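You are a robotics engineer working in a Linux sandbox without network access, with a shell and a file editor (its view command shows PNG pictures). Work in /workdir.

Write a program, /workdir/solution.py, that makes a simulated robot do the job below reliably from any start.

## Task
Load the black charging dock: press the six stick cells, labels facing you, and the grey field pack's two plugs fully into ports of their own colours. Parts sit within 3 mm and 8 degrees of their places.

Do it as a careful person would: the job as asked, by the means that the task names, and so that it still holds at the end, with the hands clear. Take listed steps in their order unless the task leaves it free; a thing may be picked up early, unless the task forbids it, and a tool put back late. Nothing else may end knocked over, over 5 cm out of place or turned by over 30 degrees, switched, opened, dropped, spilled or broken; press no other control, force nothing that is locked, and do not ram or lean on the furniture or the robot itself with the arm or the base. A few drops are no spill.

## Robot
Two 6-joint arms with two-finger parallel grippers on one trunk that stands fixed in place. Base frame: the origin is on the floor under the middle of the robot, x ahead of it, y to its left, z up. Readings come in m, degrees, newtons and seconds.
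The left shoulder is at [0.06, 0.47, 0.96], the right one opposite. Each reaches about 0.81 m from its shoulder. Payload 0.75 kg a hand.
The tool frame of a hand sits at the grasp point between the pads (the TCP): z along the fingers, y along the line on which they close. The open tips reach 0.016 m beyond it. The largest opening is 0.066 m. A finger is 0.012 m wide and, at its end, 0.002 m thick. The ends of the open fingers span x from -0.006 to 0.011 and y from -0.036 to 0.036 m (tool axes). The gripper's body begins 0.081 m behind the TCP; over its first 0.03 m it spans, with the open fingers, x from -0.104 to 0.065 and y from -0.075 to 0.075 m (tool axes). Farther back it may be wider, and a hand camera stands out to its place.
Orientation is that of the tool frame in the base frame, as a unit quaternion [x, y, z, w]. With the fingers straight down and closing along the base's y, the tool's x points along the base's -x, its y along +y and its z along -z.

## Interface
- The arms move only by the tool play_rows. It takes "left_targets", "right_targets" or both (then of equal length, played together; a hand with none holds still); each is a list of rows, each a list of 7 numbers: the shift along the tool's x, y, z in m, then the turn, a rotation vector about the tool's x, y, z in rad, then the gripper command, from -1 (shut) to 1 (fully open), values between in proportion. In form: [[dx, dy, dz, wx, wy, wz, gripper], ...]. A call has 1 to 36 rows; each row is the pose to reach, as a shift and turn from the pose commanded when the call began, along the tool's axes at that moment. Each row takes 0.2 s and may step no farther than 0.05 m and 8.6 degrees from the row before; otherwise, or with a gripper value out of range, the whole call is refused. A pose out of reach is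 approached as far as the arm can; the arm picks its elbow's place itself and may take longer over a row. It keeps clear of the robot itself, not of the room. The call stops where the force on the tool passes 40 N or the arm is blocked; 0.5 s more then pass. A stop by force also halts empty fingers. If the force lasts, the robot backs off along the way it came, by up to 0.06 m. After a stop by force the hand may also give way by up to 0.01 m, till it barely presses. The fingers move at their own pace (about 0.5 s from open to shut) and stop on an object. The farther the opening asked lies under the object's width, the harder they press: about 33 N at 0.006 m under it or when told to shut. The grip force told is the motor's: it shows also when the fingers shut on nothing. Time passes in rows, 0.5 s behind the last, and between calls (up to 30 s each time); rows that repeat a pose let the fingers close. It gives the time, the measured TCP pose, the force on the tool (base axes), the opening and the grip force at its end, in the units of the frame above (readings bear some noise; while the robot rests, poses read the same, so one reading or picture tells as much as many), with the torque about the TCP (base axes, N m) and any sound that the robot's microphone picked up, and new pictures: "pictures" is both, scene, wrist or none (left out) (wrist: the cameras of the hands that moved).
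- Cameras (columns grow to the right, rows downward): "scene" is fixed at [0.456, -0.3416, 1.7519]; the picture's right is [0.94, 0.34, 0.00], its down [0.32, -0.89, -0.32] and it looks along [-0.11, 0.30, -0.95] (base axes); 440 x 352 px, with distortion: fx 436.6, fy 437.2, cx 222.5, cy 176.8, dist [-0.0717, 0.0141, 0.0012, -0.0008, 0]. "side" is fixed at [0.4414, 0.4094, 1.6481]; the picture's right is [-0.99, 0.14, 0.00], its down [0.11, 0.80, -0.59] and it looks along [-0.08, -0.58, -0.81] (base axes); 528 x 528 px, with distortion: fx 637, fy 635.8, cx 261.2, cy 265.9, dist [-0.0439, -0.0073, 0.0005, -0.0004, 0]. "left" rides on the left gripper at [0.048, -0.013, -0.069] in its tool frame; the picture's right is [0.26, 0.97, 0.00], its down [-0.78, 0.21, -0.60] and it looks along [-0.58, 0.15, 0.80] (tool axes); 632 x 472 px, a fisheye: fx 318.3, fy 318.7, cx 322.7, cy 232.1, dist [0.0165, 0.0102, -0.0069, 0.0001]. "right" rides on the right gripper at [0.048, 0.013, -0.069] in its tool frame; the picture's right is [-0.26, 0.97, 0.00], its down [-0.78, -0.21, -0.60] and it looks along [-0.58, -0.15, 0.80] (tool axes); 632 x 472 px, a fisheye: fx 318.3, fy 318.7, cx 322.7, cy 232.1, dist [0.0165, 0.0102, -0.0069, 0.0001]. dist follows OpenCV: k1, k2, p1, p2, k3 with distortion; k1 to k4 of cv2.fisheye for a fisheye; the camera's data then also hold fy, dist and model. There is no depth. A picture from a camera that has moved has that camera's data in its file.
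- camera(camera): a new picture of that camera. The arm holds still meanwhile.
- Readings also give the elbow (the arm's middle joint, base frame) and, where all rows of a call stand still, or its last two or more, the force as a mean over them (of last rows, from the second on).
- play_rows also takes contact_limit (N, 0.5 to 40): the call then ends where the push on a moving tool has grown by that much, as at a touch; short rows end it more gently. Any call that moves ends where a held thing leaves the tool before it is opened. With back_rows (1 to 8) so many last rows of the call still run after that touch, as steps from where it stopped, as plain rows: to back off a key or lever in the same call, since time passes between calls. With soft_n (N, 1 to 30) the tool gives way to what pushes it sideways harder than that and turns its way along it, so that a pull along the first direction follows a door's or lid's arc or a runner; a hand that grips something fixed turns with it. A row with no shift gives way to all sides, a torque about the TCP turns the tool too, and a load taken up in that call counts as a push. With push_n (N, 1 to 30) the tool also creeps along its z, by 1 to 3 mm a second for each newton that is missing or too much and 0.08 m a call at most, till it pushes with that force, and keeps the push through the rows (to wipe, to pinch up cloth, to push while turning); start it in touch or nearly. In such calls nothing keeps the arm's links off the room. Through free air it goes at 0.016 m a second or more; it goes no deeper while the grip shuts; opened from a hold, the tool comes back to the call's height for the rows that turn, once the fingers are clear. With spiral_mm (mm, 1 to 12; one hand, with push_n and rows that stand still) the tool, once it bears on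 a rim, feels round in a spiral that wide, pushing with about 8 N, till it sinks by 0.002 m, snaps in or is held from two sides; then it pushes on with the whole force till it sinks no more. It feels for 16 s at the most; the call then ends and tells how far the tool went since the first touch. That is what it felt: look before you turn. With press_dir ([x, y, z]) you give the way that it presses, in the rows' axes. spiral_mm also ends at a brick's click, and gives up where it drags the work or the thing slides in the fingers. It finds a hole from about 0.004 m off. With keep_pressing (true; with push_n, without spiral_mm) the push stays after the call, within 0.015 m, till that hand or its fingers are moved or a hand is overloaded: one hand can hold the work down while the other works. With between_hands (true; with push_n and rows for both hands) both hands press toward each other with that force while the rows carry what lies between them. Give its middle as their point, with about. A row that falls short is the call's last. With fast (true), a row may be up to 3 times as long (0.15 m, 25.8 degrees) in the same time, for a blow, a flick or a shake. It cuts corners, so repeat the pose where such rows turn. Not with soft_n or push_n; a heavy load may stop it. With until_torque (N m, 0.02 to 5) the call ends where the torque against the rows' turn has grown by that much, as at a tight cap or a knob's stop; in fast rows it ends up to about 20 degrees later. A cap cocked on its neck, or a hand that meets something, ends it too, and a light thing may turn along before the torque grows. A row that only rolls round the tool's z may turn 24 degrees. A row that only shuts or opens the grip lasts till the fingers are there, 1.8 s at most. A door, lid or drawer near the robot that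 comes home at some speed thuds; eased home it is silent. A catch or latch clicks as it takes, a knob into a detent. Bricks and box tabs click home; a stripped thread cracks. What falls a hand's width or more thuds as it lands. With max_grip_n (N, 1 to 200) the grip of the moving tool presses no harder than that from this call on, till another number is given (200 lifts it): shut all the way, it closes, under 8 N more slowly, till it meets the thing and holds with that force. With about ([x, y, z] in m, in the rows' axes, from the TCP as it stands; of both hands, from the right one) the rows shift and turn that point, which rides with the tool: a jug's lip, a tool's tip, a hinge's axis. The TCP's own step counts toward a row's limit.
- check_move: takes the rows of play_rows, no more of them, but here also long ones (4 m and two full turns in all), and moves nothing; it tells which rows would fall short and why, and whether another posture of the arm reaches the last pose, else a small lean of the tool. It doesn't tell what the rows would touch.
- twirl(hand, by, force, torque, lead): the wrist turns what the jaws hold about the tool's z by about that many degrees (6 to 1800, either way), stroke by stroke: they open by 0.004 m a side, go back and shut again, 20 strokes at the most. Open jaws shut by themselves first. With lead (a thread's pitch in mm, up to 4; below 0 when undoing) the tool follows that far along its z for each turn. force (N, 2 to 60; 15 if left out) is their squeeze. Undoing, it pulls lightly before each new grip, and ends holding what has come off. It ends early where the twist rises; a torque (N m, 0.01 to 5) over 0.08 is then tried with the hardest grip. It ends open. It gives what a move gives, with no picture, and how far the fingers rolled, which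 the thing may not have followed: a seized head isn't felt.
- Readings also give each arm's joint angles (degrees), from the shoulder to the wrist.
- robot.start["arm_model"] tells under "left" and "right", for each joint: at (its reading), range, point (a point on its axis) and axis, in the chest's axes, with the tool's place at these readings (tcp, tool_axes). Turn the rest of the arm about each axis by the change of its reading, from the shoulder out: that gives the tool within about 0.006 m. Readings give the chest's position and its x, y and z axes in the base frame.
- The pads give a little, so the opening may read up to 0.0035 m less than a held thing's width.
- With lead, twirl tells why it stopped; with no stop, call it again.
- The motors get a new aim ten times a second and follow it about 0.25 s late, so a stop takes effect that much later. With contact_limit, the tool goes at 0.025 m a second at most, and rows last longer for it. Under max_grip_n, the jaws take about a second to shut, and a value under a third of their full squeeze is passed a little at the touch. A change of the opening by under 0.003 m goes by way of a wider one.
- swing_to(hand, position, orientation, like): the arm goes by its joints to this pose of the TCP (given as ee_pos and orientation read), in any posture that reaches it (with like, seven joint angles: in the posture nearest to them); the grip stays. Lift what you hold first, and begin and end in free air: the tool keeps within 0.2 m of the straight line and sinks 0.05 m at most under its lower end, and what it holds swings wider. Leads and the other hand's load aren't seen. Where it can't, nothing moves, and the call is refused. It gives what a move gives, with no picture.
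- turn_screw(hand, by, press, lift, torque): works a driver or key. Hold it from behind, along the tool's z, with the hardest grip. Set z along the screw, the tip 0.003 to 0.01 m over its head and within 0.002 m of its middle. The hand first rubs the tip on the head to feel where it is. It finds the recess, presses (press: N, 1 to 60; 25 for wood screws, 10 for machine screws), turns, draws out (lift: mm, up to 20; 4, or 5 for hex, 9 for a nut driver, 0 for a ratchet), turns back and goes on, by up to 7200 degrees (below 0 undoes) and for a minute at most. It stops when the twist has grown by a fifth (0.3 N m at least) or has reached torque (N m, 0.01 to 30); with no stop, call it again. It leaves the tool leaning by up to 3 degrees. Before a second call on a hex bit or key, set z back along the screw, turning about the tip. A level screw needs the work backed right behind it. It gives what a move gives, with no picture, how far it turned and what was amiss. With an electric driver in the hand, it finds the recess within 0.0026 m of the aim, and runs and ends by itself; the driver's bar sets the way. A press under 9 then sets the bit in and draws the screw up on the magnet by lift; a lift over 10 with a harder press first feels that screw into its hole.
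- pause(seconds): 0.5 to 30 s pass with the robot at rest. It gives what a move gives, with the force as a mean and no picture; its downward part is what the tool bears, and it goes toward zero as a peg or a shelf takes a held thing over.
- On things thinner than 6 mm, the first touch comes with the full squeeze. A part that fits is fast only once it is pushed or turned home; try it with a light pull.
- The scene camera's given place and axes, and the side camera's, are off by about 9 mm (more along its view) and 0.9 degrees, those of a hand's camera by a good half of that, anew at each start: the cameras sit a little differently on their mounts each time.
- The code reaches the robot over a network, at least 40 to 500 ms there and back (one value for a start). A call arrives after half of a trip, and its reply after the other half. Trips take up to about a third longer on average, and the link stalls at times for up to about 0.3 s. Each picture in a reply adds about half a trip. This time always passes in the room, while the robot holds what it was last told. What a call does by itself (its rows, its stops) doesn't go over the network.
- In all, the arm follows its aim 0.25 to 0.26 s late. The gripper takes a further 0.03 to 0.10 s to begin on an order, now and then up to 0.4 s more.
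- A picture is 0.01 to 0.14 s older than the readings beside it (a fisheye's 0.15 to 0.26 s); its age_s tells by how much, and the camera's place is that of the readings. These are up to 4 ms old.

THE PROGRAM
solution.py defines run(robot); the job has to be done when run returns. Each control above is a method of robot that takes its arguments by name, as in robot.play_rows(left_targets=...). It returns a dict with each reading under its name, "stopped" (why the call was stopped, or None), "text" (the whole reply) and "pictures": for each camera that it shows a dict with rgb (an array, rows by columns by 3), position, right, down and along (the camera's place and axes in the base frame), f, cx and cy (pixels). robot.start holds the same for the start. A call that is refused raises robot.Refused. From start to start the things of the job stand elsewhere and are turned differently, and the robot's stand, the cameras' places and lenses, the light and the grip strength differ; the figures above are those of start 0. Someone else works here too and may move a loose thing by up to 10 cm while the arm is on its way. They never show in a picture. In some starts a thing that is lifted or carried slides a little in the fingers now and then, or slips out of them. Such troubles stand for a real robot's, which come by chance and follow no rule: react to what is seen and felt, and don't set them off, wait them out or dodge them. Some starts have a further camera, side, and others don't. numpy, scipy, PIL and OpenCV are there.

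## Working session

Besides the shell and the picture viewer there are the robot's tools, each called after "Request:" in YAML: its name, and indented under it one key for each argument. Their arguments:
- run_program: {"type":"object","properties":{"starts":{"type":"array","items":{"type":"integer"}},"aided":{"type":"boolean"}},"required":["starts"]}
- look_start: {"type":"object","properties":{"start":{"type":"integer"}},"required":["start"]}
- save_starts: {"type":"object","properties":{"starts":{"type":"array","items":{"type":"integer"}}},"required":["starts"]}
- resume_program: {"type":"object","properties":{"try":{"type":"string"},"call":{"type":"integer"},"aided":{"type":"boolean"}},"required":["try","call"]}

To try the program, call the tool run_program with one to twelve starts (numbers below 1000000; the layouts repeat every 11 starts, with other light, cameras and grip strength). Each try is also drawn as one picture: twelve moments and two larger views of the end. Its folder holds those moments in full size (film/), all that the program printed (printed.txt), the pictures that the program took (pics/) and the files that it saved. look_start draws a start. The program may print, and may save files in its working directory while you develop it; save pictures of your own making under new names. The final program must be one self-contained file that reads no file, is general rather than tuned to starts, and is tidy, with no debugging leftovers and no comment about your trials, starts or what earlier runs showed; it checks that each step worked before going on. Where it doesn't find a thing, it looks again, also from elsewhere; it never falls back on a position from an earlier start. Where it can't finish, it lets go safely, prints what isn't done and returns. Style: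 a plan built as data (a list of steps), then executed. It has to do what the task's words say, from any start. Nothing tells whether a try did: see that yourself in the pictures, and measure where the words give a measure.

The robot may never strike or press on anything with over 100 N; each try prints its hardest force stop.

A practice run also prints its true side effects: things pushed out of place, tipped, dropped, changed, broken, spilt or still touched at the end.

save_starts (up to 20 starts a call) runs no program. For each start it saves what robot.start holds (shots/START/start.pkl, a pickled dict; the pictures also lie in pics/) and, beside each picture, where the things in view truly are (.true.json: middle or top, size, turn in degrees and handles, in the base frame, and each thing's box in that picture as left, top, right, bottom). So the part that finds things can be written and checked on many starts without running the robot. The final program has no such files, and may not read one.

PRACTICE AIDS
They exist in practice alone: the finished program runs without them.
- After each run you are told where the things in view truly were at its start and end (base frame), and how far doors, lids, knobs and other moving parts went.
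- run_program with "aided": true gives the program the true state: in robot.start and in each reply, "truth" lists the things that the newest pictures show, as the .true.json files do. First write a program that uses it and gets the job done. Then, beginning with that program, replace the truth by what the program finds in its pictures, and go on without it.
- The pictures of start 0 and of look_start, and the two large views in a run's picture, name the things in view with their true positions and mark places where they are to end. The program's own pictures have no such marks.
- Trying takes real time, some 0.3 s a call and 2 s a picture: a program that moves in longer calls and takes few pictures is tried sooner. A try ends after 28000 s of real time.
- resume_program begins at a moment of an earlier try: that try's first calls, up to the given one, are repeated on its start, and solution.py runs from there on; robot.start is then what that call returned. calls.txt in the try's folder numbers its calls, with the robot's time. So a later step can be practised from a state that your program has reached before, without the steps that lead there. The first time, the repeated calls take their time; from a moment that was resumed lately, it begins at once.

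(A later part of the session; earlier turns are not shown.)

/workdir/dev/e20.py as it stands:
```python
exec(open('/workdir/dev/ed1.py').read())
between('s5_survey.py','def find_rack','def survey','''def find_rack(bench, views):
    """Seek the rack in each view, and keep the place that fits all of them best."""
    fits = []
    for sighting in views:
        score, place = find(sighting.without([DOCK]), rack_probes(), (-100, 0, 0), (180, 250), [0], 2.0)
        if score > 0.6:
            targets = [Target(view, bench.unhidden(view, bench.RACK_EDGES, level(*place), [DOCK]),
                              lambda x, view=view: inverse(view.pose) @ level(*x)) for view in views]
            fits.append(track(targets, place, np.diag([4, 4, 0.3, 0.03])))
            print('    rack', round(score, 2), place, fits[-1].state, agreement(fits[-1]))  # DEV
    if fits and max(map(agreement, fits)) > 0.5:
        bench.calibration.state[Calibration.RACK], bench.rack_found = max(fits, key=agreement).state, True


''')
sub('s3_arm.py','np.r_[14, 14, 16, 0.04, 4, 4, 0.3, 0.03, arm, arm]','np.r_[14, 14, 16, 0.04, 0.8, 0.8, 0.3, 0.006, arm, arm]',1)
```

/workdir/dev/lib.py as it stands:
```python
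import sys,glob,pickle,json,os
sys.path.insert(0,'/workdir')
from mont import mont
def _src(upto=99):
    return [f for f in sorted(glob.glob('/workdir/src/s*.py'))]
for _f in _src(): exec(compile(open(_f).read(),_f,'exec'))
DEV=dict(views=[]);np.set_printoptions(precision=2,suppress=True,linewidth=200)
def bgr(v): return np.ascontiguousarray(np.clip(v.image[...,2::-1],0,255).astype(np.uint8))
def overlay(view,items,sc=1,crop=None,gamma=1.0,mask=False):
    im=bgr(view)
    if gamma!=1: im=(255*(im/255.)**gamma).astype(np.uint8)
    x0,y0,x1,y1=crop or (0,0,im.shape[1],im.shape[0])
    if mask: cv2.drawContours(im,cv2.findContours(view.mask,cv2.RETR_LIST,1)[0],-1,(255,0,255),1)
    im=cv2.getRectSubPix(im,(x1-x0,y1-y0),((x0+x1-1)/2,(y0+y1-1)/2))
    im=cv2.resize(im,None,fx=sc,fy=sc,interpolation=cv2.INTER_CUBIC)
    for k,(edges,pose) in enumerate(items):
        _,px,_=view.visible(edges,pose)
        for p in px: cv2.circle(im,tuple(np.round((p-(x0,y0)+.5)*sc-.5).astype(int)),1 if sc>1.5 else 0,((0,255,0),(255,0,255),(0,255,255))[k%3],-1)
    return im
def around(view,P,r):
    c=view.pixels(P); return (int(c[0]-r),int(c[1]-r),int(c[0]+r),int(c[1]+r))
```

```bash
cd /workdir && cat src/s4*.py && cat src/s6*.py
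```

```text
# ---------------------------------------------------------------- what is known of the bench

OVER_LEADS = 105        # a tool this high passes over the plugs' leads


class Part:
    """A cell or a plug.  Held, grasp is its pose in the hand camera's frame; else pose is its place."""

    def __init__(self, kind, pose=None, site=None, turn=0):
        self.kind, self.pose, self.site, self.turn, self.grasp = kind, pose, site, turn, None
        self.name = kind + (' cell' if kind in HUE else ' plug')
        self.last_seen, self.failures, self.lead, self.drawn = None, [], np.zeros((0, 3)), 0
        self.back_off = 30 if kind in HUE else 70       # a hand comes and goes along its fingers from so far
        self.edges, self.box, self.pinches, self.probes = SHAPES[kind]

    def lose(self, near):
        self.pose, self.site, self.grasp, self.last_seen = None, None, None, near

    def racked(self):
        return self.site is not None and self.site.on == 'rack'

    def docked(self):
        return self.site is not None and self.site.on == 'dock'


class Bench:
    """The two hands, the dock, the rack and the loose parts."""

    DOCK_EDGES, RACK_EDGES = dock_edges(), rack_edges()
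    # Beside and behind the work area other things stand, so the hands keep high there.
    UNSEEN = [block((-170, -700, 0), (600, -135, 155)), block((110, -700, 0), (600, 900, 155))]

    def __init__(self, robot):
        self.robot, self.calibration = robot, Calibration()
        self.hands = [Hand(robot, name, self.calibration) for name in ('right', 'left')]
        self.cells, self.plugs, self.sites, self.views = [], [Part('yellow'), Part('white')], list(PLUG_SITES), []
        self.rack_found, self.pack, self.busy, self.homes = False, None, None, {}

    def rack(self):
        return level(*self.calibration.state[Calibration.RACK])

    def seat(self, site, turn):
        lie = np.eye(4) if site.heading is None else spin(Z, site.heading) @ spin(Y, -90)
        return (self.rack() if site.on == 'rack' else np.eye(4)) @ shift(*site.place) @ lie @ spin(Z, turn)

    def standing(self):
        return [part for part in self.cells + self.plugs if part.pose is not None and part.grasp is None]

    def free_spots(self, part):
        """The sites and turns at which a part could be put, ports first."""
        taken = {other.site for other in self.standing() if other is not part}
        return [(site, turn) for site in sorted(self.sites, key=lambda site: site.on)
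                if part.kind in site.takes and site not in taken for turn in site.turns]

    def boxes(self, but=None):
        fixed = [DOCK, SOCKET] + [RACK.moved(self.rack())] * self.rack_found
        fixed += [] if self.pack is None else [PACK.moved(self.pack)]
        return fixed + [part.box.moved(part.pose) for part in self.standing() if part is not but]

    def ground(self):
        """The table and the keep-out zones; the table steps down before a part that lies below its top."""
        lows = [carry(part.pose, part.box.skin(30)) for part in self.cells + self.plugs if part.pose is not None]
        lows = [points for points in lows if points[:, 2].min() < -6]
        step = max((points[:, 0].mean() + 28 for points in lows), default=-900)
        depth = min((points[:, 2].min() for points in lows), default=0)
        return self.UNSEEN + [block((step, -900, -200), (900, 900, 0)), block((-900, -900, -200), (900, 900, depth))]

    def unhidden(self, view, edges, pose, boxes):
        points = carry(pose, edges[:, POINT])
        hidden = np.zeros(len(edges), bool)
        for box in boxes:
            hidden |= box.entry(view.pose[:3, 3], points) < 1
        return edges[~hidden]

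    def lock(self, hand, view):
        """Fit a hand's picture to the dock and the rack, and learn from it; False if it fails."""
        self.calibration.loosen(hand.name, np.abs(view.q - hand.looked).max())
        hand.looked = view.q
        guess = view.pose = hand.tool(view.q) @ hand.mount()

        def measure(state):
            return np.r_[untwist(inverse(guess) @ hand.tool(view.q, state) @ hand.mount(state)), state[Calibration.RACK]]

        parts = [part.box.grown(1).moved(part.pose) for part in self.standing()]
        targets = [Target(view, self.unhidden(view, self.DOCK_EDGES, np.eye(4), parts + [SOCKET.grown(-1.5)]),
                          lambda x: inverse(guess @ twist(x[:6])))]
        if self.rack_found:
            targets.append(Target(view, self.unhidden(view, self.RACK_EDGES, self.rack(), parts + [DOCK]),
                                  lambda x: inverse(guess @ twist(x[:6])) @ level(*x[6:])))
            for cell in self.cells:
                if cell.racked():
                    seat = inverse(self.rack()) @ cell.pose
                    others = [box.grown(0.5) for box in self.boxes(but=cell)]
                    targets.append(Target(view, self.unhidden(view, cell.edges, cell.pose, others)[::2],
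                                          lambda x, seat=seat: inverse(guess @ twist(x[:6])) @ level(*x[6:]) @ seat))
        mean, spread = self.calibration.expect(measure)
        result = track(targets, mean, spread)
        if np.linalg.norm(spread[3:6]) > 9 or agreement(result) < 0.6:
            _, place = find(view, dock_probes(), (0, 0, 0), (70, 70), (-24, -12, 0, 12, 24))
            fitted = guess @ twist(result.state[:6])
            rivals = [inverse(level(*place)) @ guess] + [shift(0, k * PORT_PITCH, 0) @ fitted for k in (-1, 1)]
            result = max([result] + [track(targets, mean, spread, np.r_[untwist(inverse(guess) @ pose), mean[6:]],
                                           3, 0.3 * spread) for pose in rivals], key=agreement)
        view.result, view.targets = result, targets  # DEV
        if agreement(result) < 0.55:
            return False
        before = self.rack()
        self.calibration.absorb(measure, result)
        for part in self.standing():
            if part.racked():
                part.pose = self.rack() @ inverse(before) @ part.pose
        view.pose = guess @ twist(result.state[:6])
        return True

    def fit_fingers(self, hand, views):
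        """Find how the camera sits on its hand from the open fingers' outline."""
        view = copy.copy(views[0])
        view.image, view.mask = np.max([v.image for v in views], 0), view.rim

        def measure(state):
            return state[Calibration.MOUNT[hand.name]]

        target = Target(view, finger_edges(hand.width), lambda x: inverse(hand.built_camera @ twist(x)))
        result = track([target], *self.calibration.expect(measure), count=4)
        print('fingers', result.hits, result.sought)  # DEV
        if result.hits[0] < 0.45 * result.sought[0]:
            return False
        self.calibration.absorb(measure, result)
        return True

    def viewpoint(self, hand, target, heading, lean, distance):
        """A reachable tool pose that sees a point as nearly as asked, and how far off that is."""
        options = grid([0, -15, 15, -30, 30, -50, 50, -75, 75, -105, 105], [0, 10, -10, 20, -20, 30], [1, 1.1, 1.25, 1.5, 1.9, 2.4, 3])
        costs = np.abs(options[:, 0]) / 30 + np.abs(options[:, 1]) / 15 + 3 * np.log(options[:, 2])
        for cost, turn, more, farther in sorted(zip(costs, *options.T)):
            sight = tilted(heading + turn, lean + more)
            pose = sight @ spin(Y, 12)
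            pose[:3, 3] = target - distance * farther * sight[:3, 2] - pose[:3, :3] @ hand.mount()[:3, 3]
            if lean + more < 72 and pose[2, 3] > OVER_LEADS - 8 and hand.slack(pose) > 8 and self.clearance(hand, pose) > 25:
                return cost, pose
        return np.inf, None

    def clearance(self, hand, pose, opening=None, load=None, but=None):
        """The least distance from a hand at a tool pose, and from its load, to anything else."""
        points = hand_points(round(max(hand.width, hand.opening) if opening is None else opening))
        if hand.part and opening is None:
            load, but = hand.part.box.moved(hand.mount() @ hand.part.grasp), hand.part
        points = carry(pose, points if load is None else np.vstack([points, load.skin(4)]))
        return gaps(points, self.boxes(but) + self.ground()).min()

    def dip(self, pose, opening):
        """How far the fingertips would reach into the table at a tool pose."""
        return max(0, -gaps(carry(pose, hand_points(round(opening))), self.ground()[-2:]).min())

    def other_lead(self, part):
        """The points of the leads that are not this part's own."""
        return np.vstack([plug.lead for plug in self.plugs if plug is not part])

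    def route(self, hand, ends):
        """The lowest clear path between two postures; a plug is carried low and straight, to spare its lead."""
        tied, tried = hand.part in self.plugs, []

        def room(q):
            tool, free = hand.tool(q), 12
            if tied:
                lead = carry(inverse(tool), self.other_lead(hand.part))
                free = np.minimum(hand_tree(round(hand.width)).query(lead, distance_upper_bound=free)[0],
                                  hand.part.box.moved(hand.mount() @ hand.part.grasp).distance(lead)).min(initial=free)
            return np.array([self.clearance(hand, tool), free])

        wanted = np.min([(22, 10)] + [room(q) - 1.5 for q in ends], 0)
        far = np.linalg.norm((hand.tool(ends[1]) - hand.tool(ends[0]))[:2, 3]) > 25
        if tied:
            pairs = sorted(itertools.product((45 * far, 65, 85, 105, 125), repeat=2), key=sum)
        else:
            pairs = [(height, height) for height in ((65 * far, 90) if hand.part else (OVER_LEADS * far, 120)) + (135, 160, 190, 225, 270)]
        for pair in pairs:
            first, last = map(hand.raised, ends, pair)
            path = np.linspace(first, last, int(np.abs(last - first).max() / 0.05) + 2)
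            if tied and min(map(hand.linkage.slack, hand.straightened(path))) > 2:
                path = hand.straightened(path)
            lack = max(np.maximum(wanted - room(q), 0) @ (5, 1) for q in path)
            tried.append((lack and lack + sum(pair) / 50, path if tied else path[[0, -1]]))
            if not lack:
                break
        return min(tried, key=lambda option: option[0])[1]

    def travel(self, hand, pose):
        """Lift by the shoulder as far as needed, move over and come down to a pose."""
        if self.busy not in (None, hand):
            self.park(self.busy)
        self.busy, goal = hand, hand.joints(pose)
        first, *between, last = self.route(hand, (hand.q, goal))
        if not hand.in_step:
            hand.go([hand.raised(first, 110 if hand.part in self.plugs else 170)])
            hand.swing(hand.q - hand.SAG)
        above = hand.raised(last, pose[2, 3] + 8)
        if not hand.go([first, first, *between, above, above, goal]):
            raise Setback(f'the {hand.name} arm was stopped: {hand.reply["stopped"]}')

    def park(self, hand):
        side = np.sign(hand.linkage.shoulder[1])
        rest = shift(*hand.linkage.shoulder + (215, -50 * side, 190)) @ tilted(0, 0)
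        rest = inverse(level(*self.calibration.state[Calibration.BENCH])) @ rest
        if np.linalg.norm((rest - hand.tool())[:3, 3]) > 50:
            self.travel(hand, rest)
        self.busy = None

    def look(self, hand):
        """Take a picture with a hand's camera, follow its load and lock on to the bench."""
        view = hand.picture()
        hand.cover_fingers(view)
        view.holds = bool(hand.part) and self.follow_load(hand, view)
        view.locked = self.lock(hand, view)
        return view

    def follow_load(self, hand, view):
        """Find how the held part lies in the fingers; it may have slid or swung between them."""
        part, pinch = hand.part, inverse(hand.mount()) @ shift(*hand.pad)
        grasp = hand.squared(part.grasp)
        others = [other.box.grown(1.5).moved(other.pose) for other in self.standing()]
        target = Target(view, self.unhidden(view, part.edges, hand.load(), others),
                        lambda x: pinch @ twist(x) @ inverse(pinch) @ grasp)
        result = track([target], np.zeros(6), np.diag([0.015, 0.035, 0.015, 0.9, 0.4, 0.9]), count=2)
        if agreement(result) < 0.62:
            slid = max((track([target], np.array([0, swing, 0, 0, 0, 0]), np.diag([0.03, 0.15, 0.03, 4, 0.6, 4]))
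                        for swing in np.radians([0, -20, 20, -40, 40])), key=lambda found: found.hits[0])
            result = slid if slid.hits[0] > 1.25 * result.hits[0] + 3 and agreement(slid) > 0.55 else result
        view.load = (part.edges, target.place(result.state), result, view.mask.copy())  # DEV
        found = agreement(result) > (0.4 if part in self.cells else 0.22) and hand.holds()
        if found:
            part.grasp = target.place(result.state)
        view.cover(carry(part.grasp, part.box.skin(12)))
        return found

    def refit(self, part, views, pose, spread, count=2, pivot=15):
        """Fit a standing part near a pose: the pose found and the share of its edges that agree."""
        boxes = [box.grown(0.3) for box in self.boxes(but=part)]
        middle = shift(0, 0, pivot)
        aim_error = 0.003 if len(views) > 1 else 1e-5
        targets = [Target(view, self.unhidden(view, part.edges, pose, boxes),
                          lambda x, k=k, seen=inverse(view.pose) @ pose @ middle:
                          twist((*x[6 + 2 * k:8 + 2 * k], 0, 0, 0, 0)) @ seen @ twist(x[:6]) @ inverse(middle))
                   for k, view in enumerate(views)]
        spread = np.diag(np.r_[spread, [aim_error] * 2 * len(views)])
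        result = track(targets, np.zeros(len(spread)), spread, count=count, roam=spread[:, :6])
        self.last = targets, result  # DEV
        return pose @ middle @ twist(result.state[:6]) @ inverse(middle), agreement(result)


# ---------------------------------------------------------------- finding loose things

SEARCH_SIGHTS = [(0, 20, 280), (-70, 40, 250), (60, 40, 250), (-20, 50, 280)]     # heading, lean, distance
LEADS = {'yellow': (1.7, -LIGHT, 'dark'), 'white': (0.95, HUE['red'], 'rosy')}     # radius, tone, tint
LEAD_STEP = 1.75
FIRST_SOUGHT = (-130, 220, 0)
SEARCH_OFFSETS = [(0, 0, 10), (-80, -20, 10), (80, 20, 10), (0, 130, 10), (0, -130, 10)]


def find_pack(bench, views):
    """Fit the field pack where it last lay, or else seek it by its dark label with yellow print."""
    known = [] if bench.pack is None else [np.r_[bench.pack[:3, 3], np.radians(heading_of(bench.pack))]]
    sought = (find(view, pack_probes(), (-20, 300, 0), (150, 150), [0], 3.0, range(0, 180, 4))[1] for view in views)
    targets = [Target(view, pack_edges(), lambda x, view=view: inverse(view.pose) @ level(*x)) for view in views]
    for place in itertools.chain(known, sought):
        result = track(targets, place, np.diag([4, 4, 0.7, 0.06]))
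        print('    pack', place, result.state, agreement(result))  # DEV
        if agreement(result) > 0.55:
            bench.pack = level(*result.state)
            return


def lead_ends(hull):
    """The ends of a thin cloud of points, and the ways along it from there."""
    ways = np.array([hull[near].mean(0) for near in cKDTree(hull).query_ball_point(hull, 9)]) - hull
    ends = best_apart(np.linalg.norm(ways, axis=1), hull, 6, 12)
    return np.array([hull[ends], ways[ends]])


class Hunt:
    """The search for a loose part in a few views, first by its tints and then by its edges."""

    def __init__(self, bench, part, views):
        self.bench, self.part, self.views, self.boxes = bench, part, views, bench.boxes(but=part)
        self.pivot = part.probes[0][2][0]
        known = [SOCKET.grown(1.5), block((-9, -10, DECK), (9, 190, DECK + 0.1))]
        known += [other.box.grown(1).moved(other.pose) for other in bench.standing() if other is not part]
        known += [] if bench.pack is None else [block((-17, -40, 26), (17, 40, 28)).moved(bench.pack)]
        self.layers = [(view.without(known), tints(view.image)) for view in views]
        for view, maps in self.layers:
            maps['white'] *= 1 - np.float32(0.7) * view.without(self.boxes).mask

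    def unblocked(self, points):
        return [np.min([box.entry(view.pose[:3, 3], points) for box in self.boxes], 0) > 1 for view in self.views]

    def share(self, points, tint, weights):
        """A tint at points, as a mean over the views that show them."""
        total = count = 0
        for (view, maps), weight in zip(self.layers, weights):
            pixels = view.project(points)
            shown = view.shows(pixels) * weight
            total, count = total + shown * sample(maps[tint], pixels), count + shown
        return total / np.maximum(count, 2.3)

    def rate(self, noses, axes):
        """How well the tints fit the part with its nose and axis so, up to 1; it must rest on something."""
        length, probes = self.part.box.high[2], self.part.probes
        weights = self.unblocked(noses + axes * length * 0.7)
        score = sum(weight * self.share(noses + z * axes, tint, weights) for tint, weight, zs in probes for z in zs)
        air = np.array([[end[:, 2], np.min([box.distance(end) for box in self.boxes], 0)]
                        for end in (noses + axes * z for z in (3, length / 2, length - 3))])
        return (score / sum(weight * len(zs) for _, weight, zs in probes if weight > 0)
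                - (air[1:, 1].min(0) < 1) - np.clip((air.min((0, 1)) - 9) / 25, 0, 0.3))

    def guesses(self, middle, reach):
        """The likeliest poses in a region, all but their roll."""
        tint, chance = self.part.probes[0][0], np.random.default_rng(0)
        seeds = grid(*[span(c - reach, c + reach, 1.7) for c in middle[:2]], span(-20, 52, 1.7))
        seeds = np.vstack([some[self.share(some, tint, [1] * len(self.views)) > 0.3] for some in np.array_split(seeds, 20)])
        seeds = seeds[np.min([zone.distance(seeds) for zone in self.bench.UNSEEN], 0) > 40]
        shares = self.share(seeds, tint, self.unblocked(seeds))
        top = np.clip(np.sort(shares)[-10:].min(initial=1), 0.5, 0.9)
        hulls = [seeds[shares > least * top] for least in (0.85, 0.69) if (shares > least * top).sum() > 3]
        if not hulls:
            return []
        seeds, axes, play = hulls[-1], 0 * hulls[-1] + 0.5 * Z, 1.2
        if self.pivot > self.part.box.high[2]:
            (seeds, axes), play = np.concatenate([lead_ends(hull) for hull in hulls], 1), 0.2
        picks = chance.integers(len(seeds), size=min(40000, 200 * len(seeds)))
        seeds, axes = seeds[picks], unit(axes[picks] + chance.normal(size=(len(picks), 3)))
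        for scatter, count in ((1, 24), (0.5, 16), (0, 5)):
            scores = self.rate(seeds - self.pivot * axes, axes)
            kept = best_apart(scores, np.c_[seeds, 8 * axes], 5, count)
            seeds, axes = (np.repeat(rows[kept], 300 if scatter else 1, 0) for rows in (seeds, axes))
            seeds = seeds + chance.normal(0, play * scatter, seeds.shape)
            axes = unit(axes + chance.normal(0, 0.12 * scatter, axes.shape))
        print('    axes', scores[kept], seeds[0], axes[0])  # DEV
        return [frame(Rotation.align_vectors([axis], [Z])[0].as_matrix(), seed - self.pivot * axis)
                for score, seed, axis in zip(scores[kept], seeds, axes) if score > max(0.2, scores.max() - 0.25)]

    def fits(self, guess, rolls, spread, count):
        """The part fitted from several rolls: quality and pose, the best first."""
        found = []
        for roll in rolls:
            pose, share = self.bench.refit(self.part, self.views, guess @ spin(Z, roll), spread, count, self.pivot)
            found.append(((2 * share + self.rate(pose[None, :3, 3], pose[None, :3, 2])[0]) / 3, pose))
        return sorted(found, key=lambda fitted: -fitted[0])

    def best(self, middle, reach, hints=()):
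        """The best fit's quality, by how much it beats the part rolled half round, and its pose."""
        if not self.views:
            return 0, 0, None
        found = [self.fits(guess, range(0, 180, 45), (0.17, 0.17, 0.2, 1.0, 1.0, 1.3), 2)[0] for guess in self.guesses(middle, reach)]
        found += [self.fits(hint, (0,), (0.17, 0.17, 0.2, 2.5, 2.5, 1.3), 3)[0] for hint in hints]
        print('    fit', [round(float(f[0]), 2) for f in found])  # DEV
        if not found:
            return 0, 0, None
        quality, pose = max(found, key=lambda fitted: fitted[0])
        if self.part.kind == 'white':       # it looks much the same end for end
            other_end = pose @ shift(0, 0, BALANCE_PLUG.high[2] + BALANCE_NOSE) @ spin(Y, 180)
            _, pose = max((quality, pose), *self.fits(other_end, (0,), (0.17, 0.17, 0.2, 1.5, 1.5, 1.3), 3),
                          key=lambda fitted: fitted[0])
        (quality, pose), (rival, _) = self.fits(pose, (0, 180), (0.06, 0.06, 0.1, 0.7, 0.7, 0.7), 2)
        return quality, quality - rival, pose


def trace_lead(bench, plug, views):
    """Points along a plug's lead from its top, found by keeping the curves that look most like a cord in the views."""
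    radius, tone, tint = LEADS[plug.kind]
    maps = [tints(view.image)[tint] for view in views]
    boxes, chance = bench.boxes(but=plug), np.random.default_rng(0)
    curves, ways, scores = carry(plug.pose, [[(0, 0, plug.box.high[2] + 1)]]), plug.pose[None, :3, 2], np.zeros(1)
    best = 0, curves[0]
    for _ in range(55):
        picks = chance.integers(len(curves), size=3000)
        turned = unit(ways[picks] + chance.normal(0, 0.2, (len(picks), 3)))
        points = curves[picks, -1] + 2 * LEAD_STEP * turned
        total = count = 0
        for view, shade in zip(views, maps):
            pixels, eye = view.project(points), view.pose[:3, 3]
            across = view.project(points + radius * unit(np.cross(turned, points - eye))) - pixels
            colours = sample(view.image, pixels + np.multiply.outer((0, -1, 1), across + 2.7 * unit(across)))
            ridges = (colours[0] - colours[1:]) @ tone / (colours[1:, :, 3].max(0) + 25)
            clear = view.shows(pixels) & (np.min([box.entry(eye, points) for box in boxes[:4]], 0) > 1)
            total, count = total + clear * (np.clip(ridges, 0, 0.3).mean(0) + 0.2 * sample(shade, pixels) - 0.25), count + clear
        gains = 3 * total / (count + 3) - 0.08 - 0.5 * ((turned - ways[picks]) ** 2).sum(1) - (np.abs(points[:, 2] - 36) > 58)
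        kept = best_apart(scores[picks] + gains, np.c_[points, 3 * turned], 0.9, 70)
        curves = np.concatenate([curves[picks[kept]], points[kept, None]], 1)
        ways, scores = turned[kept], (scores[picks] + gains)[kept]
        best = max(best, (scores[0], curves[0]), key=lambda found: found[0])
    twice = np.repeat(best[1], 2, 0)
    return (twice[1:] + twice[:-1]) / 2


def glances(bench, target, sights):
    views = [glance(bench, target, *sight) for sight in sights]
    return [view for view in views if view]


def study(bench, part, pose):
    """Look closely at a part from its corners and from above; True once its pose is clear."""
    half, views, hints = part.box.high[2] / 2, [], [pose]
    corners = heading_of(pose) * (lean_of(pose) < 60) + np.arange(45, 400, 90)
    headings = sorted((corners + 180) % 360 - 180, key=lambda h: abs(h + 25))
    part.site, part.pose = None, pose
    for reach, sights in ((25, [(h, 45, 160) for h in sorted(headings[:3])] + [(0, 12, 190)]),
                          (40, [(headings[0] + h, 40, 165) for h in (-35, 35)]),
                          (40, [(headings[1] + h, 58, 175) for h in (-30, 25)])):
        middle = np.minimum(carry(pose, (0, 0, half)), (np.inf, np.inf, 55))
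        views += glances(bench, middle, sights)
        if part in bench.plugs:
            find_pack(bench, views)
        quality, margin, pose = Hunt(bench, part, views).best(middle, reach + half, hints)
        print('    study', part.name, round(quality, 2), round(margin, 2), None if pose is None else (pose[:3, 3], round(lean_of(pose)), round(heading_of(pose))))  # DEV
        if quality < 0.3 or quality > 0.62 and (margin > 0.05 or part.kind == 'white'):
            break
        hints = [hints[0], pose]
    if quality < 0.52:
        part.lose(part.pose)
        return False
    part.pose = pose
    for site, turn in bench.free_spots(part):
        off = untwist(inverse(bench.seat(site, turn)) @ pose)
        if np.linalg.norm(off[3:5]) < 2.5 and off[5] < sitting_height(site) and np.linalg.norm(off[:3]) < (0.4 if site.on == 'rack' else 0.2):
            part.site, part.turn = site, turn
    bench.views += views
    return True


def sitting_height(site):
    """How far over its seat a part may be and still count as sitting in a site."""
    return site.catch - 2.5 if site.on == 'rack' else 2.4


def seek(bench, part):
    """Find a loose part, first about where it was last seen and then farther off."""
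    last_seen = part.last_seen
    if last_seen is not None and study(bench, part, last_seen):
        return
    for middle in (FIRST_SOUGHT if last_seen is None else last_seen[:3, 3] * (1, 1, 0)) + np.array(SEARCH_OFFSETS):
        views = glances(bench, middle, SEARCH_SIGHTS)
        if part in bench.plugs:
            find_pack(bench, views)
        quality, _, pose = Hunt(bench, part, views).best(middle, 170)
        print('    seek', part.name, round(quality, 2), None if pose is None else pose[:3, 3])  # DEV
        if quality > 0.42 and study(bench, part, pose):
            return
    part.last_seen = last_seen
    print(f'The {part.name} was not found.')


def find_plugs(bench):
    """Take a fresh look at the plugs that are not docked, and trace both leads."""
    bench.views = []
    for plug in bench.plugs:
        if plug.docked():
            bench.views += glances(bench, plug.pose[:3, 3] + (-20, 20, 40), [(-60, 35, 190), (0, 45, 190)])
        else:
            plug.lose(plug.last_seen if plug.pose is None else plug.pose)
            seek(bench, plug)
    for plug in bench.plugs:
        if plug.pose is not None and lean_of(plug.pose) < 20 and plug.pose[2, 3] < 5:      # here its lead lets it stand
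            turns = tuple(heading_of(plug.pose) + np.arange(-60, 61, 30))
            bench.homes.setdefault(plug.kind, Site('the table', 'table', (*plug.pose[:2, 3], 2), (plug.kind,), turns))
        plug.lead = trace_lead(bench, plug, bench.views) if plug.pose is not None and bench.views else np.zeros((0, 3))
    DEV.setdefault('leads', []).append(([v.call for v in bench.views], [p.pose for p in bench.plugs], [p.lead for p in bench.plugs]))  # DEV
```

```bash
cd /workdir && cat src/s2*.py && cat dev/m12.py && cat dev/sv.py | head -60
```

```text
# ---------------------------------------------------------------- shapes of the things

DECK = 23.3                     # height of the dock's and of the rack's top
PORT_PITCH, SLOT_PITCH = 24.0, 32.0
POWER_Y, BALANCE_Y = 150.0, 180.0
SOCKET_HEIGHT = 8.0
SLOT_FLOOR = 4.0
DOCK = block((-31.8, -15.3, 0), (19.2, 194.6, DECK))
SOCKET = block((-4.2, POWER_Y - 8, DECK), (4.2, POWER_Y + 8, DECK + SOCKET_HEIGHT))
RACK = block((-16, -18, 0), (16, 245.5, DECK))
CELL = block((-3.3, -5.8, 0), (3.3, 5.8, 68))
POWER_PLUG = block((-4, -7.8, 0), (4, 7.8, 28))
BALANCE_PLUG = block((-3.8, -7.3, 0), (3.8, 7.3, 22))
BALANCE_NOSE = 6.8
PACK = block((-22, -68, 0), (22, 68, 28))


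def footprint(box):
    (x0, y0, _), (x1, y1, _) = box.low, box.high
    return np.array([(x1, y0, 0), (x1, y1, 0), (x0, y1, 0), (x0, y0, 0)])


def dock_edges():
    found = [prism(footprint(DOCK), DECK, -LIGHT, 9, 7, ('top', 'bottom')),
             prism(outline(8.3, 15.8, DECK, 0, 2.55) + (POWER_Y - 0.2) * Y, 8.1, YELLOW, 4, 1.2)]
    ports = [(i * PORT_PITCH, (16.4, 19.3), (4.7, 7.9)) for i in range(6)] + [(BALANCE_Y, (16.6, 19.8), (4.6, 10.7))]
    for y, pad, hole in ports:
        found += [marking(outline(*pad, DECK) + y * Y, Z, VIVID, 4, 3.3),
                  marking(outline(*hole, DECK) + y * Y, Z, -VIVID, 4, 1.7)]
    return np.vstack(found)


def rack_edges():
    return np.vstack([prism(footprint(RACK), DECK, WOOD, 9, 4, ('top', 'bottom')),
                      marking(outline(6.9, 14.1, DECK) + 196 * Y, Z, -LIGHT, 4, 1.7),
                      marking(outline(4.5, 10.5, DECK) + 230 * Y, Z, -LIGHT, 4, 1.7)])


def cell_edges(colour):
    label = [(-3.4, 4.525, 29.6), (-3.4, -4.525, 29.6), (-3.4, -4.525, 61.5), (-3.4, 4.525, 61.5)]
    tip, collar, body = outline(4, 7), outline(6.5, 11.5, 7), outline(6.8, 11.4, 14.5, 1.3)
    return np.vstack([marking(label, -X, GREEN, 2, 1.2),
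                      seam(collar + 7.5 * Z, -HUE[colour], 1.5),
                      prism(body, 53.5, ANY, 3, 1.5, ('sides', 'top')),
                      prism(collar, 7.5, -LIGHT, 1.5, 1.2, ('sides', 'bottom')),
                      prism(tip, 5, ANY, 1.5, 1.0, ('sides', 'bottom'))])


def lead_edges(radius, z, tone):
    return prism(outline(2 * radius, 2 * radius, z, 0.6 * radius), 4.5, tone, 1.2, 1.0, ('sides',))


def power_plug_edges():
    nose, body, cap = outline(6.1, 13.6, 0, 0, 1.6), outline(8, 15.5, 7.5, 0, 2.2), outline(7.2, 14.2, 21.1, 0.6)
    return np.vstack([prism(nose, 6.5, YELLOW, 1.2, 0.8, ('sides', 'bottom')),
                      prism(body, 13.6, YELLOW, 1.5, 1.0, ('sides',)),
                      seam(outline(7.2, 14.2, 21.1), YELLOW, 2),
                      prism(cap, 6.3, -LIGHT, 2.5, 1.2, ('sides', 'top')),
                      lead_edges(1.7, 30.4, -LIGHT)])


def balance_plug_edges():
    nose, body = outline(3.8, 10), outline(7.6, 14.6, BALANCE_NOSE)
    return np.vstack([prism(nose, 4.8, ANY, 1.2, 0.8, ('sides', 'bottom')),
                      prism(body, 15, ANY, 1.8, 1.2, creases=True),
                      lead_edges(0.95, 21.8, HUE['red'])])


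def pack_edges():
    case, label = outline(42.2, 134.2), outline(33.6, 80.2, 27)
    return np.vstack([prism(case, 27, ANY, 6, 3), marking(label, Z, -LIGHT, 6, 2)])


# A shape has its edges, its box, the grasps that suit it as (height of the pinch, its depth along
# the fingers, tilts, cost), and probes along its axis as (tint, weight, heights), the first a sure one.
Shape = namedtuple('Shape', 'edges box pinches probes')
LYING = (55, 62, 70, 90, 110)
SHAPES = {colour: Shape(cell_edges(colour), CELL, [(50, 7, range(30, 61, 5), 0), (60, 10, (35, 40, 45, 50), 0.7), (58, 15.5, LYING, 1.5)],
                        [(colour, 1, (22, 18, 26, 64)), (colour, 0.4, (35, 45, 55)), (colour, -1, (9, 75)), ('dark', 1, (10,))])
          for colour in HUE}
SHAPES['yellow'] = Shape(power_plug_edges(), POWER_PLUG, [(18, 10, range(0, 56, 5), 0), (18, 15, (35, 45) + LYING, 1.5)],
                         [('yellow', 1, (12, 3, 7, 17)), ('dark', 1, (23, 26, 31)), ('yellow', -0.7, (-6, 26)), ('red', -1, (26, 32))])
SHAPES['white'] = Shape(balance_plug_edges(), BALANCE_PLUG, [(17, 10, range(0, 56, 5), 0), (17, 15, (35, 45) + LYING, 1.5)],
                        [('rosy', 1, (23, 25, 28)), ('white', 1, (19, 17, 13, 9)), ('rosy', -1, (20, 18)), ('white', -0.5, (-8,))])

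# A site on the dock, the rack or the table takes parts of the named kinds at the listed turns.
# A part's nose is over its rim at the height clear above the seat, and can only pass the height
# catch if it is in the hole.  On the table a part lies flat, with its nose toward heading.
Site = namedtuple('Site', 'name on place takes turns clear catch heading', defaults=(0, 0, None))
PLUG_SITES = [Site('the yellow port', 'dock', (0, POWER_Y - 0.2, DECK + 1.8), ('yellow',), (0,), 6.3, 6.3),
              Site('the white port', 'dock', (0, BALANCE_Y, DECK - 6.1), ('white',), (0, 180), 6.1, 6.1),
              Site('the wide spare slot', 'rack', (0, 196, DECK - 5.3), ('yellow',), (0, 180), 5.3, 5.3),
              Site('the narrow spare slot', 'rack', (0, 230, DECK - 5.7), ('white',), (0, 180), 5.7, 5.7)]
TABLE_SITES = ([Site('the table', 'table', (x, y, 6.5), tuple(HUE), (0, 180), heading=heading)
                for x in (-185, -76) for y, heading in ((110, 90), (40, -90))]
               + [Site('the table', 'table', (*place, 6.5), (kind,), (0, 180), heading=heading)
                  for kind, place in (('yellow', (-185, 262)), ('white', (-175, 320))) for heading in (-90, -135, 180)])


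def dock_probes():
    ports = [i * PORT_PITCH for i in range(6)]
    return ([((x, y, DECK), 'coloured', 1.0) for x in (-5.5, 5.5) for y in ports]
            + [((x, y, DECK), 'bright', -0.4) for x in (-29, 15) for y in range(0, 181, 30)]
            + [((0, y, DECK), 'coloured', -1.0) for y in (-24, 138, BALANCE_Y)]
            + [((x, BALANCE_Y, DECK), 'bright', 1.0) for x in (-5.5, 5.5)]
            + [((0, POWER_Y, DECK + 8), 'yellow', 1.0)])


def rack_probes():
    return ([((0, i * SLOT_PITCH, z), 'coloured', 1.0) for i in range(6) for z in (27, 69)]
            + [((0, i * SLOT_PITCH, 69), 'coloured', -1.0) for i in (-1, 6)]
            + [((x, y, DECK), 'wood', 0.25) for x in (-12, 12) for y in range(-12, 241, 36)]
            + [((x, y, DECK), 'coloured', -0.2) for x in (-12, 12) for y in (208, 240)])


def pack_probes():
    return ([((x, y, 28), 'dark', 1.0) for x in (-14, 0, 14) for y in (-38, 38)]
            + [((x, y, 28), 'dark', 0.5) for x in (-15, 15) for y in (-20, 0, 20)]
            + [((x, y, 28), 'yellow', 0.7) for x in (-6, 6) for y in range(-28, 29, 8)]
            + [((x, y, 28), tint, -0.5) for x in (-14, 0, 14) for y in (-62, -50, 50, 62) for tint in ('dark', 'wood', 'coloured')])


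# The hand, in the tool's frame.  A finger is given by sections: z, least and greatest x, and
# the distances of its inner and outer side from the grip's face.
FINGER = np.array([(16, -1.2, 8.3, 0, 3), (-20, -13.7, 15.8, 3, 17.5), (-40, -20.6, 22, 5, 35), (-81, -30, 30, 5, 40)])
PALM = [block((-104, -75, -111), (65, 75, -81)), block((30, -30, -90), (65, 30, -52)), block((-70, -50, -240), (45, 50, -111))]
EYE = np.array([47.65, 0, -69.5])  # about where the camera is
PALM_POINTS = np.vstack([box.skin(step) for box, step in zip(PALM, (6.5, 6.5, 20))])


def finger_points(width, side, step):
    depths = span(FINGER[-1, 0], FINGER[0, 0], step)
    sections = np.array([np.interp(depths, FINGER[::-1, 0], FINGER[::-1, k]) for k in range(1, 5)]).T
    return np.vstack([block((x0, width / 2 + y0, z), (x1, width / 2 + y1, z)).skin(step if z > -30 else 2 * step)
                      for z, (x0, x1, y0, y1) in zip(depths, sections)]) * (1, side, 1)


@functools.lru_cache(maxsize=None)
def hand_points(width):
    return np.vstack([PALM_POINTS] + [finger_points(width, side, 2.5) for side in (-1, 1)])


@functools.lru_cache(maxsize=None)
def hand_tree(width):
    return cKDTree(hand_points(width))


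def finger_edges(width):
    found = []
    for side in (-1, 1):
        for a, b, outward in (((8.3, 0, 16), (-1.2, 0, 16), Z), ((-1.2, 0, 16), (-20.6, 5.1, -40), -X),
                              ((8.3, 3, 16), (15.8, 17.5, -20), X + 0.3 * Y)):
            a, b = (np.add((a, b), width / 2 * Y)) * (1, side, 1)
            found.append(edge(a, b, outward * (1, side, 1), -LIGHT, 2.5, 2, -Z, -Z, 0.0))
    return np.vstack(found)


def hand_camera(name):
    """The pose of a hand's camera in its tool's frame, as built."""
    s = 1 if name == 'left' else -1
    axes = [(0.256 * s, 0.9667, 0), (-0.776, 0.2056 * s, -0.5964), (-0.5765, 0.1527 * s, 0.8027)]
    return frame(nearest_rotation(np.array(axes).T), (47.65, -12.6 * s, -69.5))
exec(open('/workdir/dev/sv.py').read().split("if __name__")[0])
import re
for f in sorted(glob.glob('/workdir/runs/01[6-9]*/log.pkl')):
    D=pickle.load(open(f,'rb')); s=D['views'][11]['state']
    sw=[]
    name=''
    for l in open(f.replace('log.pkl','dev.txt')):
        if l.startswith('=='): name=l.split()[1][0]+l.split()[2][0]+re.search(r'side (\d+)',l)[1]; k=0
        m=re.search(r'load \[(\d+)\]/\[(\d+)\] \[(.*?)\]\[(.*?)\]',l)
        if m:
            r=[float(x) for x in m[3].split()]; t=[float(x) for x in m[4].split()]
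            if abs(r[1])>6 or np.linalg.norm(t)>3.5: sw.append(f'{name}#{k}:{r[1]:.0f},{t[0]:.0f},{t[2]:.0f}({m[1]}/{m[2]})')
            k+=1
    print(f.split('/')[-2],s[4:7].round(1),*sw)
"""sv.py RUN cols scale idx[:x0,y0,x1,y1]... -> v/a.png  (idx suffix r = raw)"""
exec(open('/workdir/dev/lib.py').read())
def unpack(e):
    v=View(dict(e['lens'],rgb=cv2.imdecode(e['png'],1))); v.pose=e['pose']; v.mask=cv2.imdecode(e['mask'],0); v.q=e['q']; return v
def loadrun(r): return pickle.load(open(glob.glob(f'/workdir/runs/{r}*/log.pkl')[0] if not os.path.exists(r) else r+'/log.pkl','rb'))
if __name__=='__main__':
    D=loadrun(sys.argv[1]); ims=[];lab=[]
    for a in sys.argv[4:]:
        t=a.split(':'); raw=t[0].endswith('r'); i=int(t[0].rstrip('r')); e=D['views'][i]; v=unpack(e); crop=tuple(map(int,t[1].split(','))) if len(t)>1 else None
        it=[] if raw else e['items']
        im=overlay(v,[(np.vstack([moved_edges(T,E.astype(float)) for E,T in it]),np.eye(4))] if it else [],float(sys.argv[3]),crop,.75,not raw)
        if 'load' in e and not raw:
            v.mask=v.rim; i2=overlay(v,[(e['load'][0][:0],np.eye(4)),(e['load'][0].astype(float),e['load'][1])],float(sys.argv[3]),crop,.75); m=(i2==(255,0,255)).all(2); im[m]=(0,255,255)
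        ims.append(im); lab.append(f"{i} {e['hand']} {e['tag']}")
    mont(ims,int(sys.argv[2]),'/workdir/v/a.png',lab)
```

```bash
cd /workdir && python3 dev/e20.py && cat dev/lib.py | head -30 && cat dev/hooks.py | head -80
```

```text
import sys,glob,pickle,json,os
sys.path.insert(0,'/workdir')
from mont import mont
def _src(upto=99):
    return [f for f in sorted(glob.glob('/workdir/src/s*.py'))]
for _f in _src(): exec(compile(open(_f).read(),_f,'exec'))
DEV=dict(views=[]);np.set_printoptions(precision=2,suppress=True,linewidth=200)
def bgr(v): return np.ascontiguousarray(np.clip(v.image[...,2::-1],0,255).astype(np.uint8))
def overlay(view,items,sc=1,crop=None,gamma=1.0,mask=False):
    im=bgr(view)
    if gamma!=1: im=(255*(im/255.)**gamma).astype(np.uint8)
    x0,y0,x1,y1=crop or (0,0,im.shape[1],im.shape[0])
    if mask: cv2.drawContours(im,cv2.findContours(view.mask,cv2.RETR_LIST,1)[0],-1,(255,0,255),1)
    im=cv2.getRectSubPix(im,(x1-x0,y1-y0),((x0+x1-1)/2,(y0+y1-1)/2))
    im=cv2.resize(im,None,fx=sc,fy=sc,interpolation=cv2.INTER_CUBIC)
    for k,(edges,pose) in enumerate(items):
        _,px,_=view.visible(edges,pose)
        for p in px: cv2.circle(im,tuple(np.round((p-(x0,y0)+.5)*sc-.5).astype(int)),1 if sc>1.5 else 0,((0,255,0),(255,0,255),(0,255,255))[k%3],-1)
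    return im
def around(view,P,r):
    c=view.pixels(P); return (int(c[0]-r),int(c[1]-r),int(c[0]+r),int(c[1]+r))


# ================= development hooks (not part of the final program)
import pickle, time as _time
np.set_printoptions(precision=2, suppress=True, linewidth=200)
DEV = dict(views=[], moves=[], n=0, tag='')
import builtins as _b
_LOG = []
def print(*a, **k):
    line = ' '.join(str(x) for x in a); _LOG.append(line)
    if line[:1] not in ' =' and not line.startswith(('MOVE', 'plan', 'fingers', '[')): _b.print(line)
def _pack(view):
    return dict(png=cv2.imencode('.png', view.image[..., :3].astype(np.uint8))[1], lens=view.lens, pose=view.pose.copy(),
                mask=cv2.imencode('.png', view.mask)[1], q=getattr(view, 'q', None))
_lock = Bench.lock
def _lock_hook(self, hand, view):
    ok = _lock(self, hand, view)
    r = view.result
    e = dict(_pack(view), tag=DEV['tag'], hand=hand.name, ok=ok, call=getattr(view, 'call', -1), width=hand.width, mount=hand.mount(), state=self.calibration.state.copy(),
             items=[(t.edges.astype(np.float32), t.place(r.state)) for t in view.targets], aim=hand.aim.copy(), rack=self.rack())
    s = ''
    if hasattr(view, 'load'):
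        e['load'] = view.load[0].astype(np.float32), view.load[1]
        s = f' load {view.load[2].hits}/{view.load[2].sought} {np.degrees(view.load[2].state[:3])}{view.load[2].state[3:]} at {untwist(view.pose @ view.load[1])[3:]}'
    print(f'  [v{len(DEV["views"])} c{e["call"]}] {hand.name} lock {ok} {r.hits.sum()}/{r.sought.sum()} {np.degrees(r.state[:3])}{r.state[3:6]}' + s)
    DEV['views'].append(e)
    return ok
Bench.lock = _lock_hook
_picture = Hand.picture
def _picture_hook(self):
    v = _picture(self); v.call = DEV['n']; return v
Hand.picture = _picture_hook
_play = Hand.play
def _play_hook(self, aims, pace=28.0, **o):
    q0, a0 = self.q.copy(), self.aim.copy()
    ok = _play(self, aims, pace, **o)
    DEV['moves'].append(dict(hand=self.name, q0=q0, aim0=a0, q=self.q.copy(), aim=self.aim.copy(), way=self.way.copy(), tag=DEV['tag'], ok=ok, n=DEV['n'], in_step=self.in_step))
    return ok
Hand.play = _play_hook
class _Robot:
    def __init__(s, robot): s._r = robot
    def __getattr__(s, k):
        a = getattr(s._r, k)
        if not callable(a) or k == 'Refused': return a
        def call(**kw):
            DEV['n'] += 1
            r = a(**kw)
            if r.get('time_s', 0) > DEV.get('cap', 3300): raise RuntimeError('dev time cap')
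            extra = [l for l in r['text'].split('\n') if not l.startswith(('time_s', 'left', 'right', 'chest', 'taken', 'truth', 'pictures', 'stops so far'))] if k != 'camera' else []
            if r.get('stopped') or extra: print(f'  !! c{DEV["n"]} {k}', r.get('stopped'), [x[:200] for x in extra])
            if r.get('truth'): DEV['truth'] = r['truth']; DEV.setdefault('truths', []).append((DEV['n'], r['truth']))
            return r
        return call
_run = run
def run(robot):
    t = _time.process_time()
    try:
        _run(_Robot(robot))
    finally:
        print('calls', DEV['n'], 'views', len(DEV['views']), 'cpu', round(_time.process_time() - t), 'MB', __import__('resource').getrusage(0).ru_maxrss // 1024)
        pickle.dump(DEV, open('log.pkl', 'wb')); open('dev.txt', 'w').write('\n'.join(_LOG) + '\n')
_CK = []
def checkpoint(bench, move):
    import io
    mine = {id(v): k for k, v in globals().items() if isinstance(v, type) and v.__module__ == Bench.__module__}
    class P(pickle.Pickler):
        def persistent_id(self, o):
            if isinstance(o, _Robot): return 'robot'
            if isinstance(o, View): return 'none'
            if isinstance(o, np.ndarray) and o.size > 100000: return 'none'
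            if isinstance(o, type) and id(o) in mine: return 'cls:' + mine[id(o)]
            return None
    last, bench.last = getattr(bench, 'last', None), None
    f = io.BytesIO(); P(f).dump((bench, move)); bench.last = last
    _CK.append(dict(n=DEV['n'], data=f.getvalue(), ee=np.array([h.linkage.pose(h.q)[:3, 3] for h in bench.hands]), time=bench.hands[0].reply['time_s']))
    pickle.dump(_CK, open('ck2.pkl', 'wb'))
def load_checkpoint(d, robot):
    import io
    class U(pickle.Unpickler):
        def persistent_load(self, k):
```

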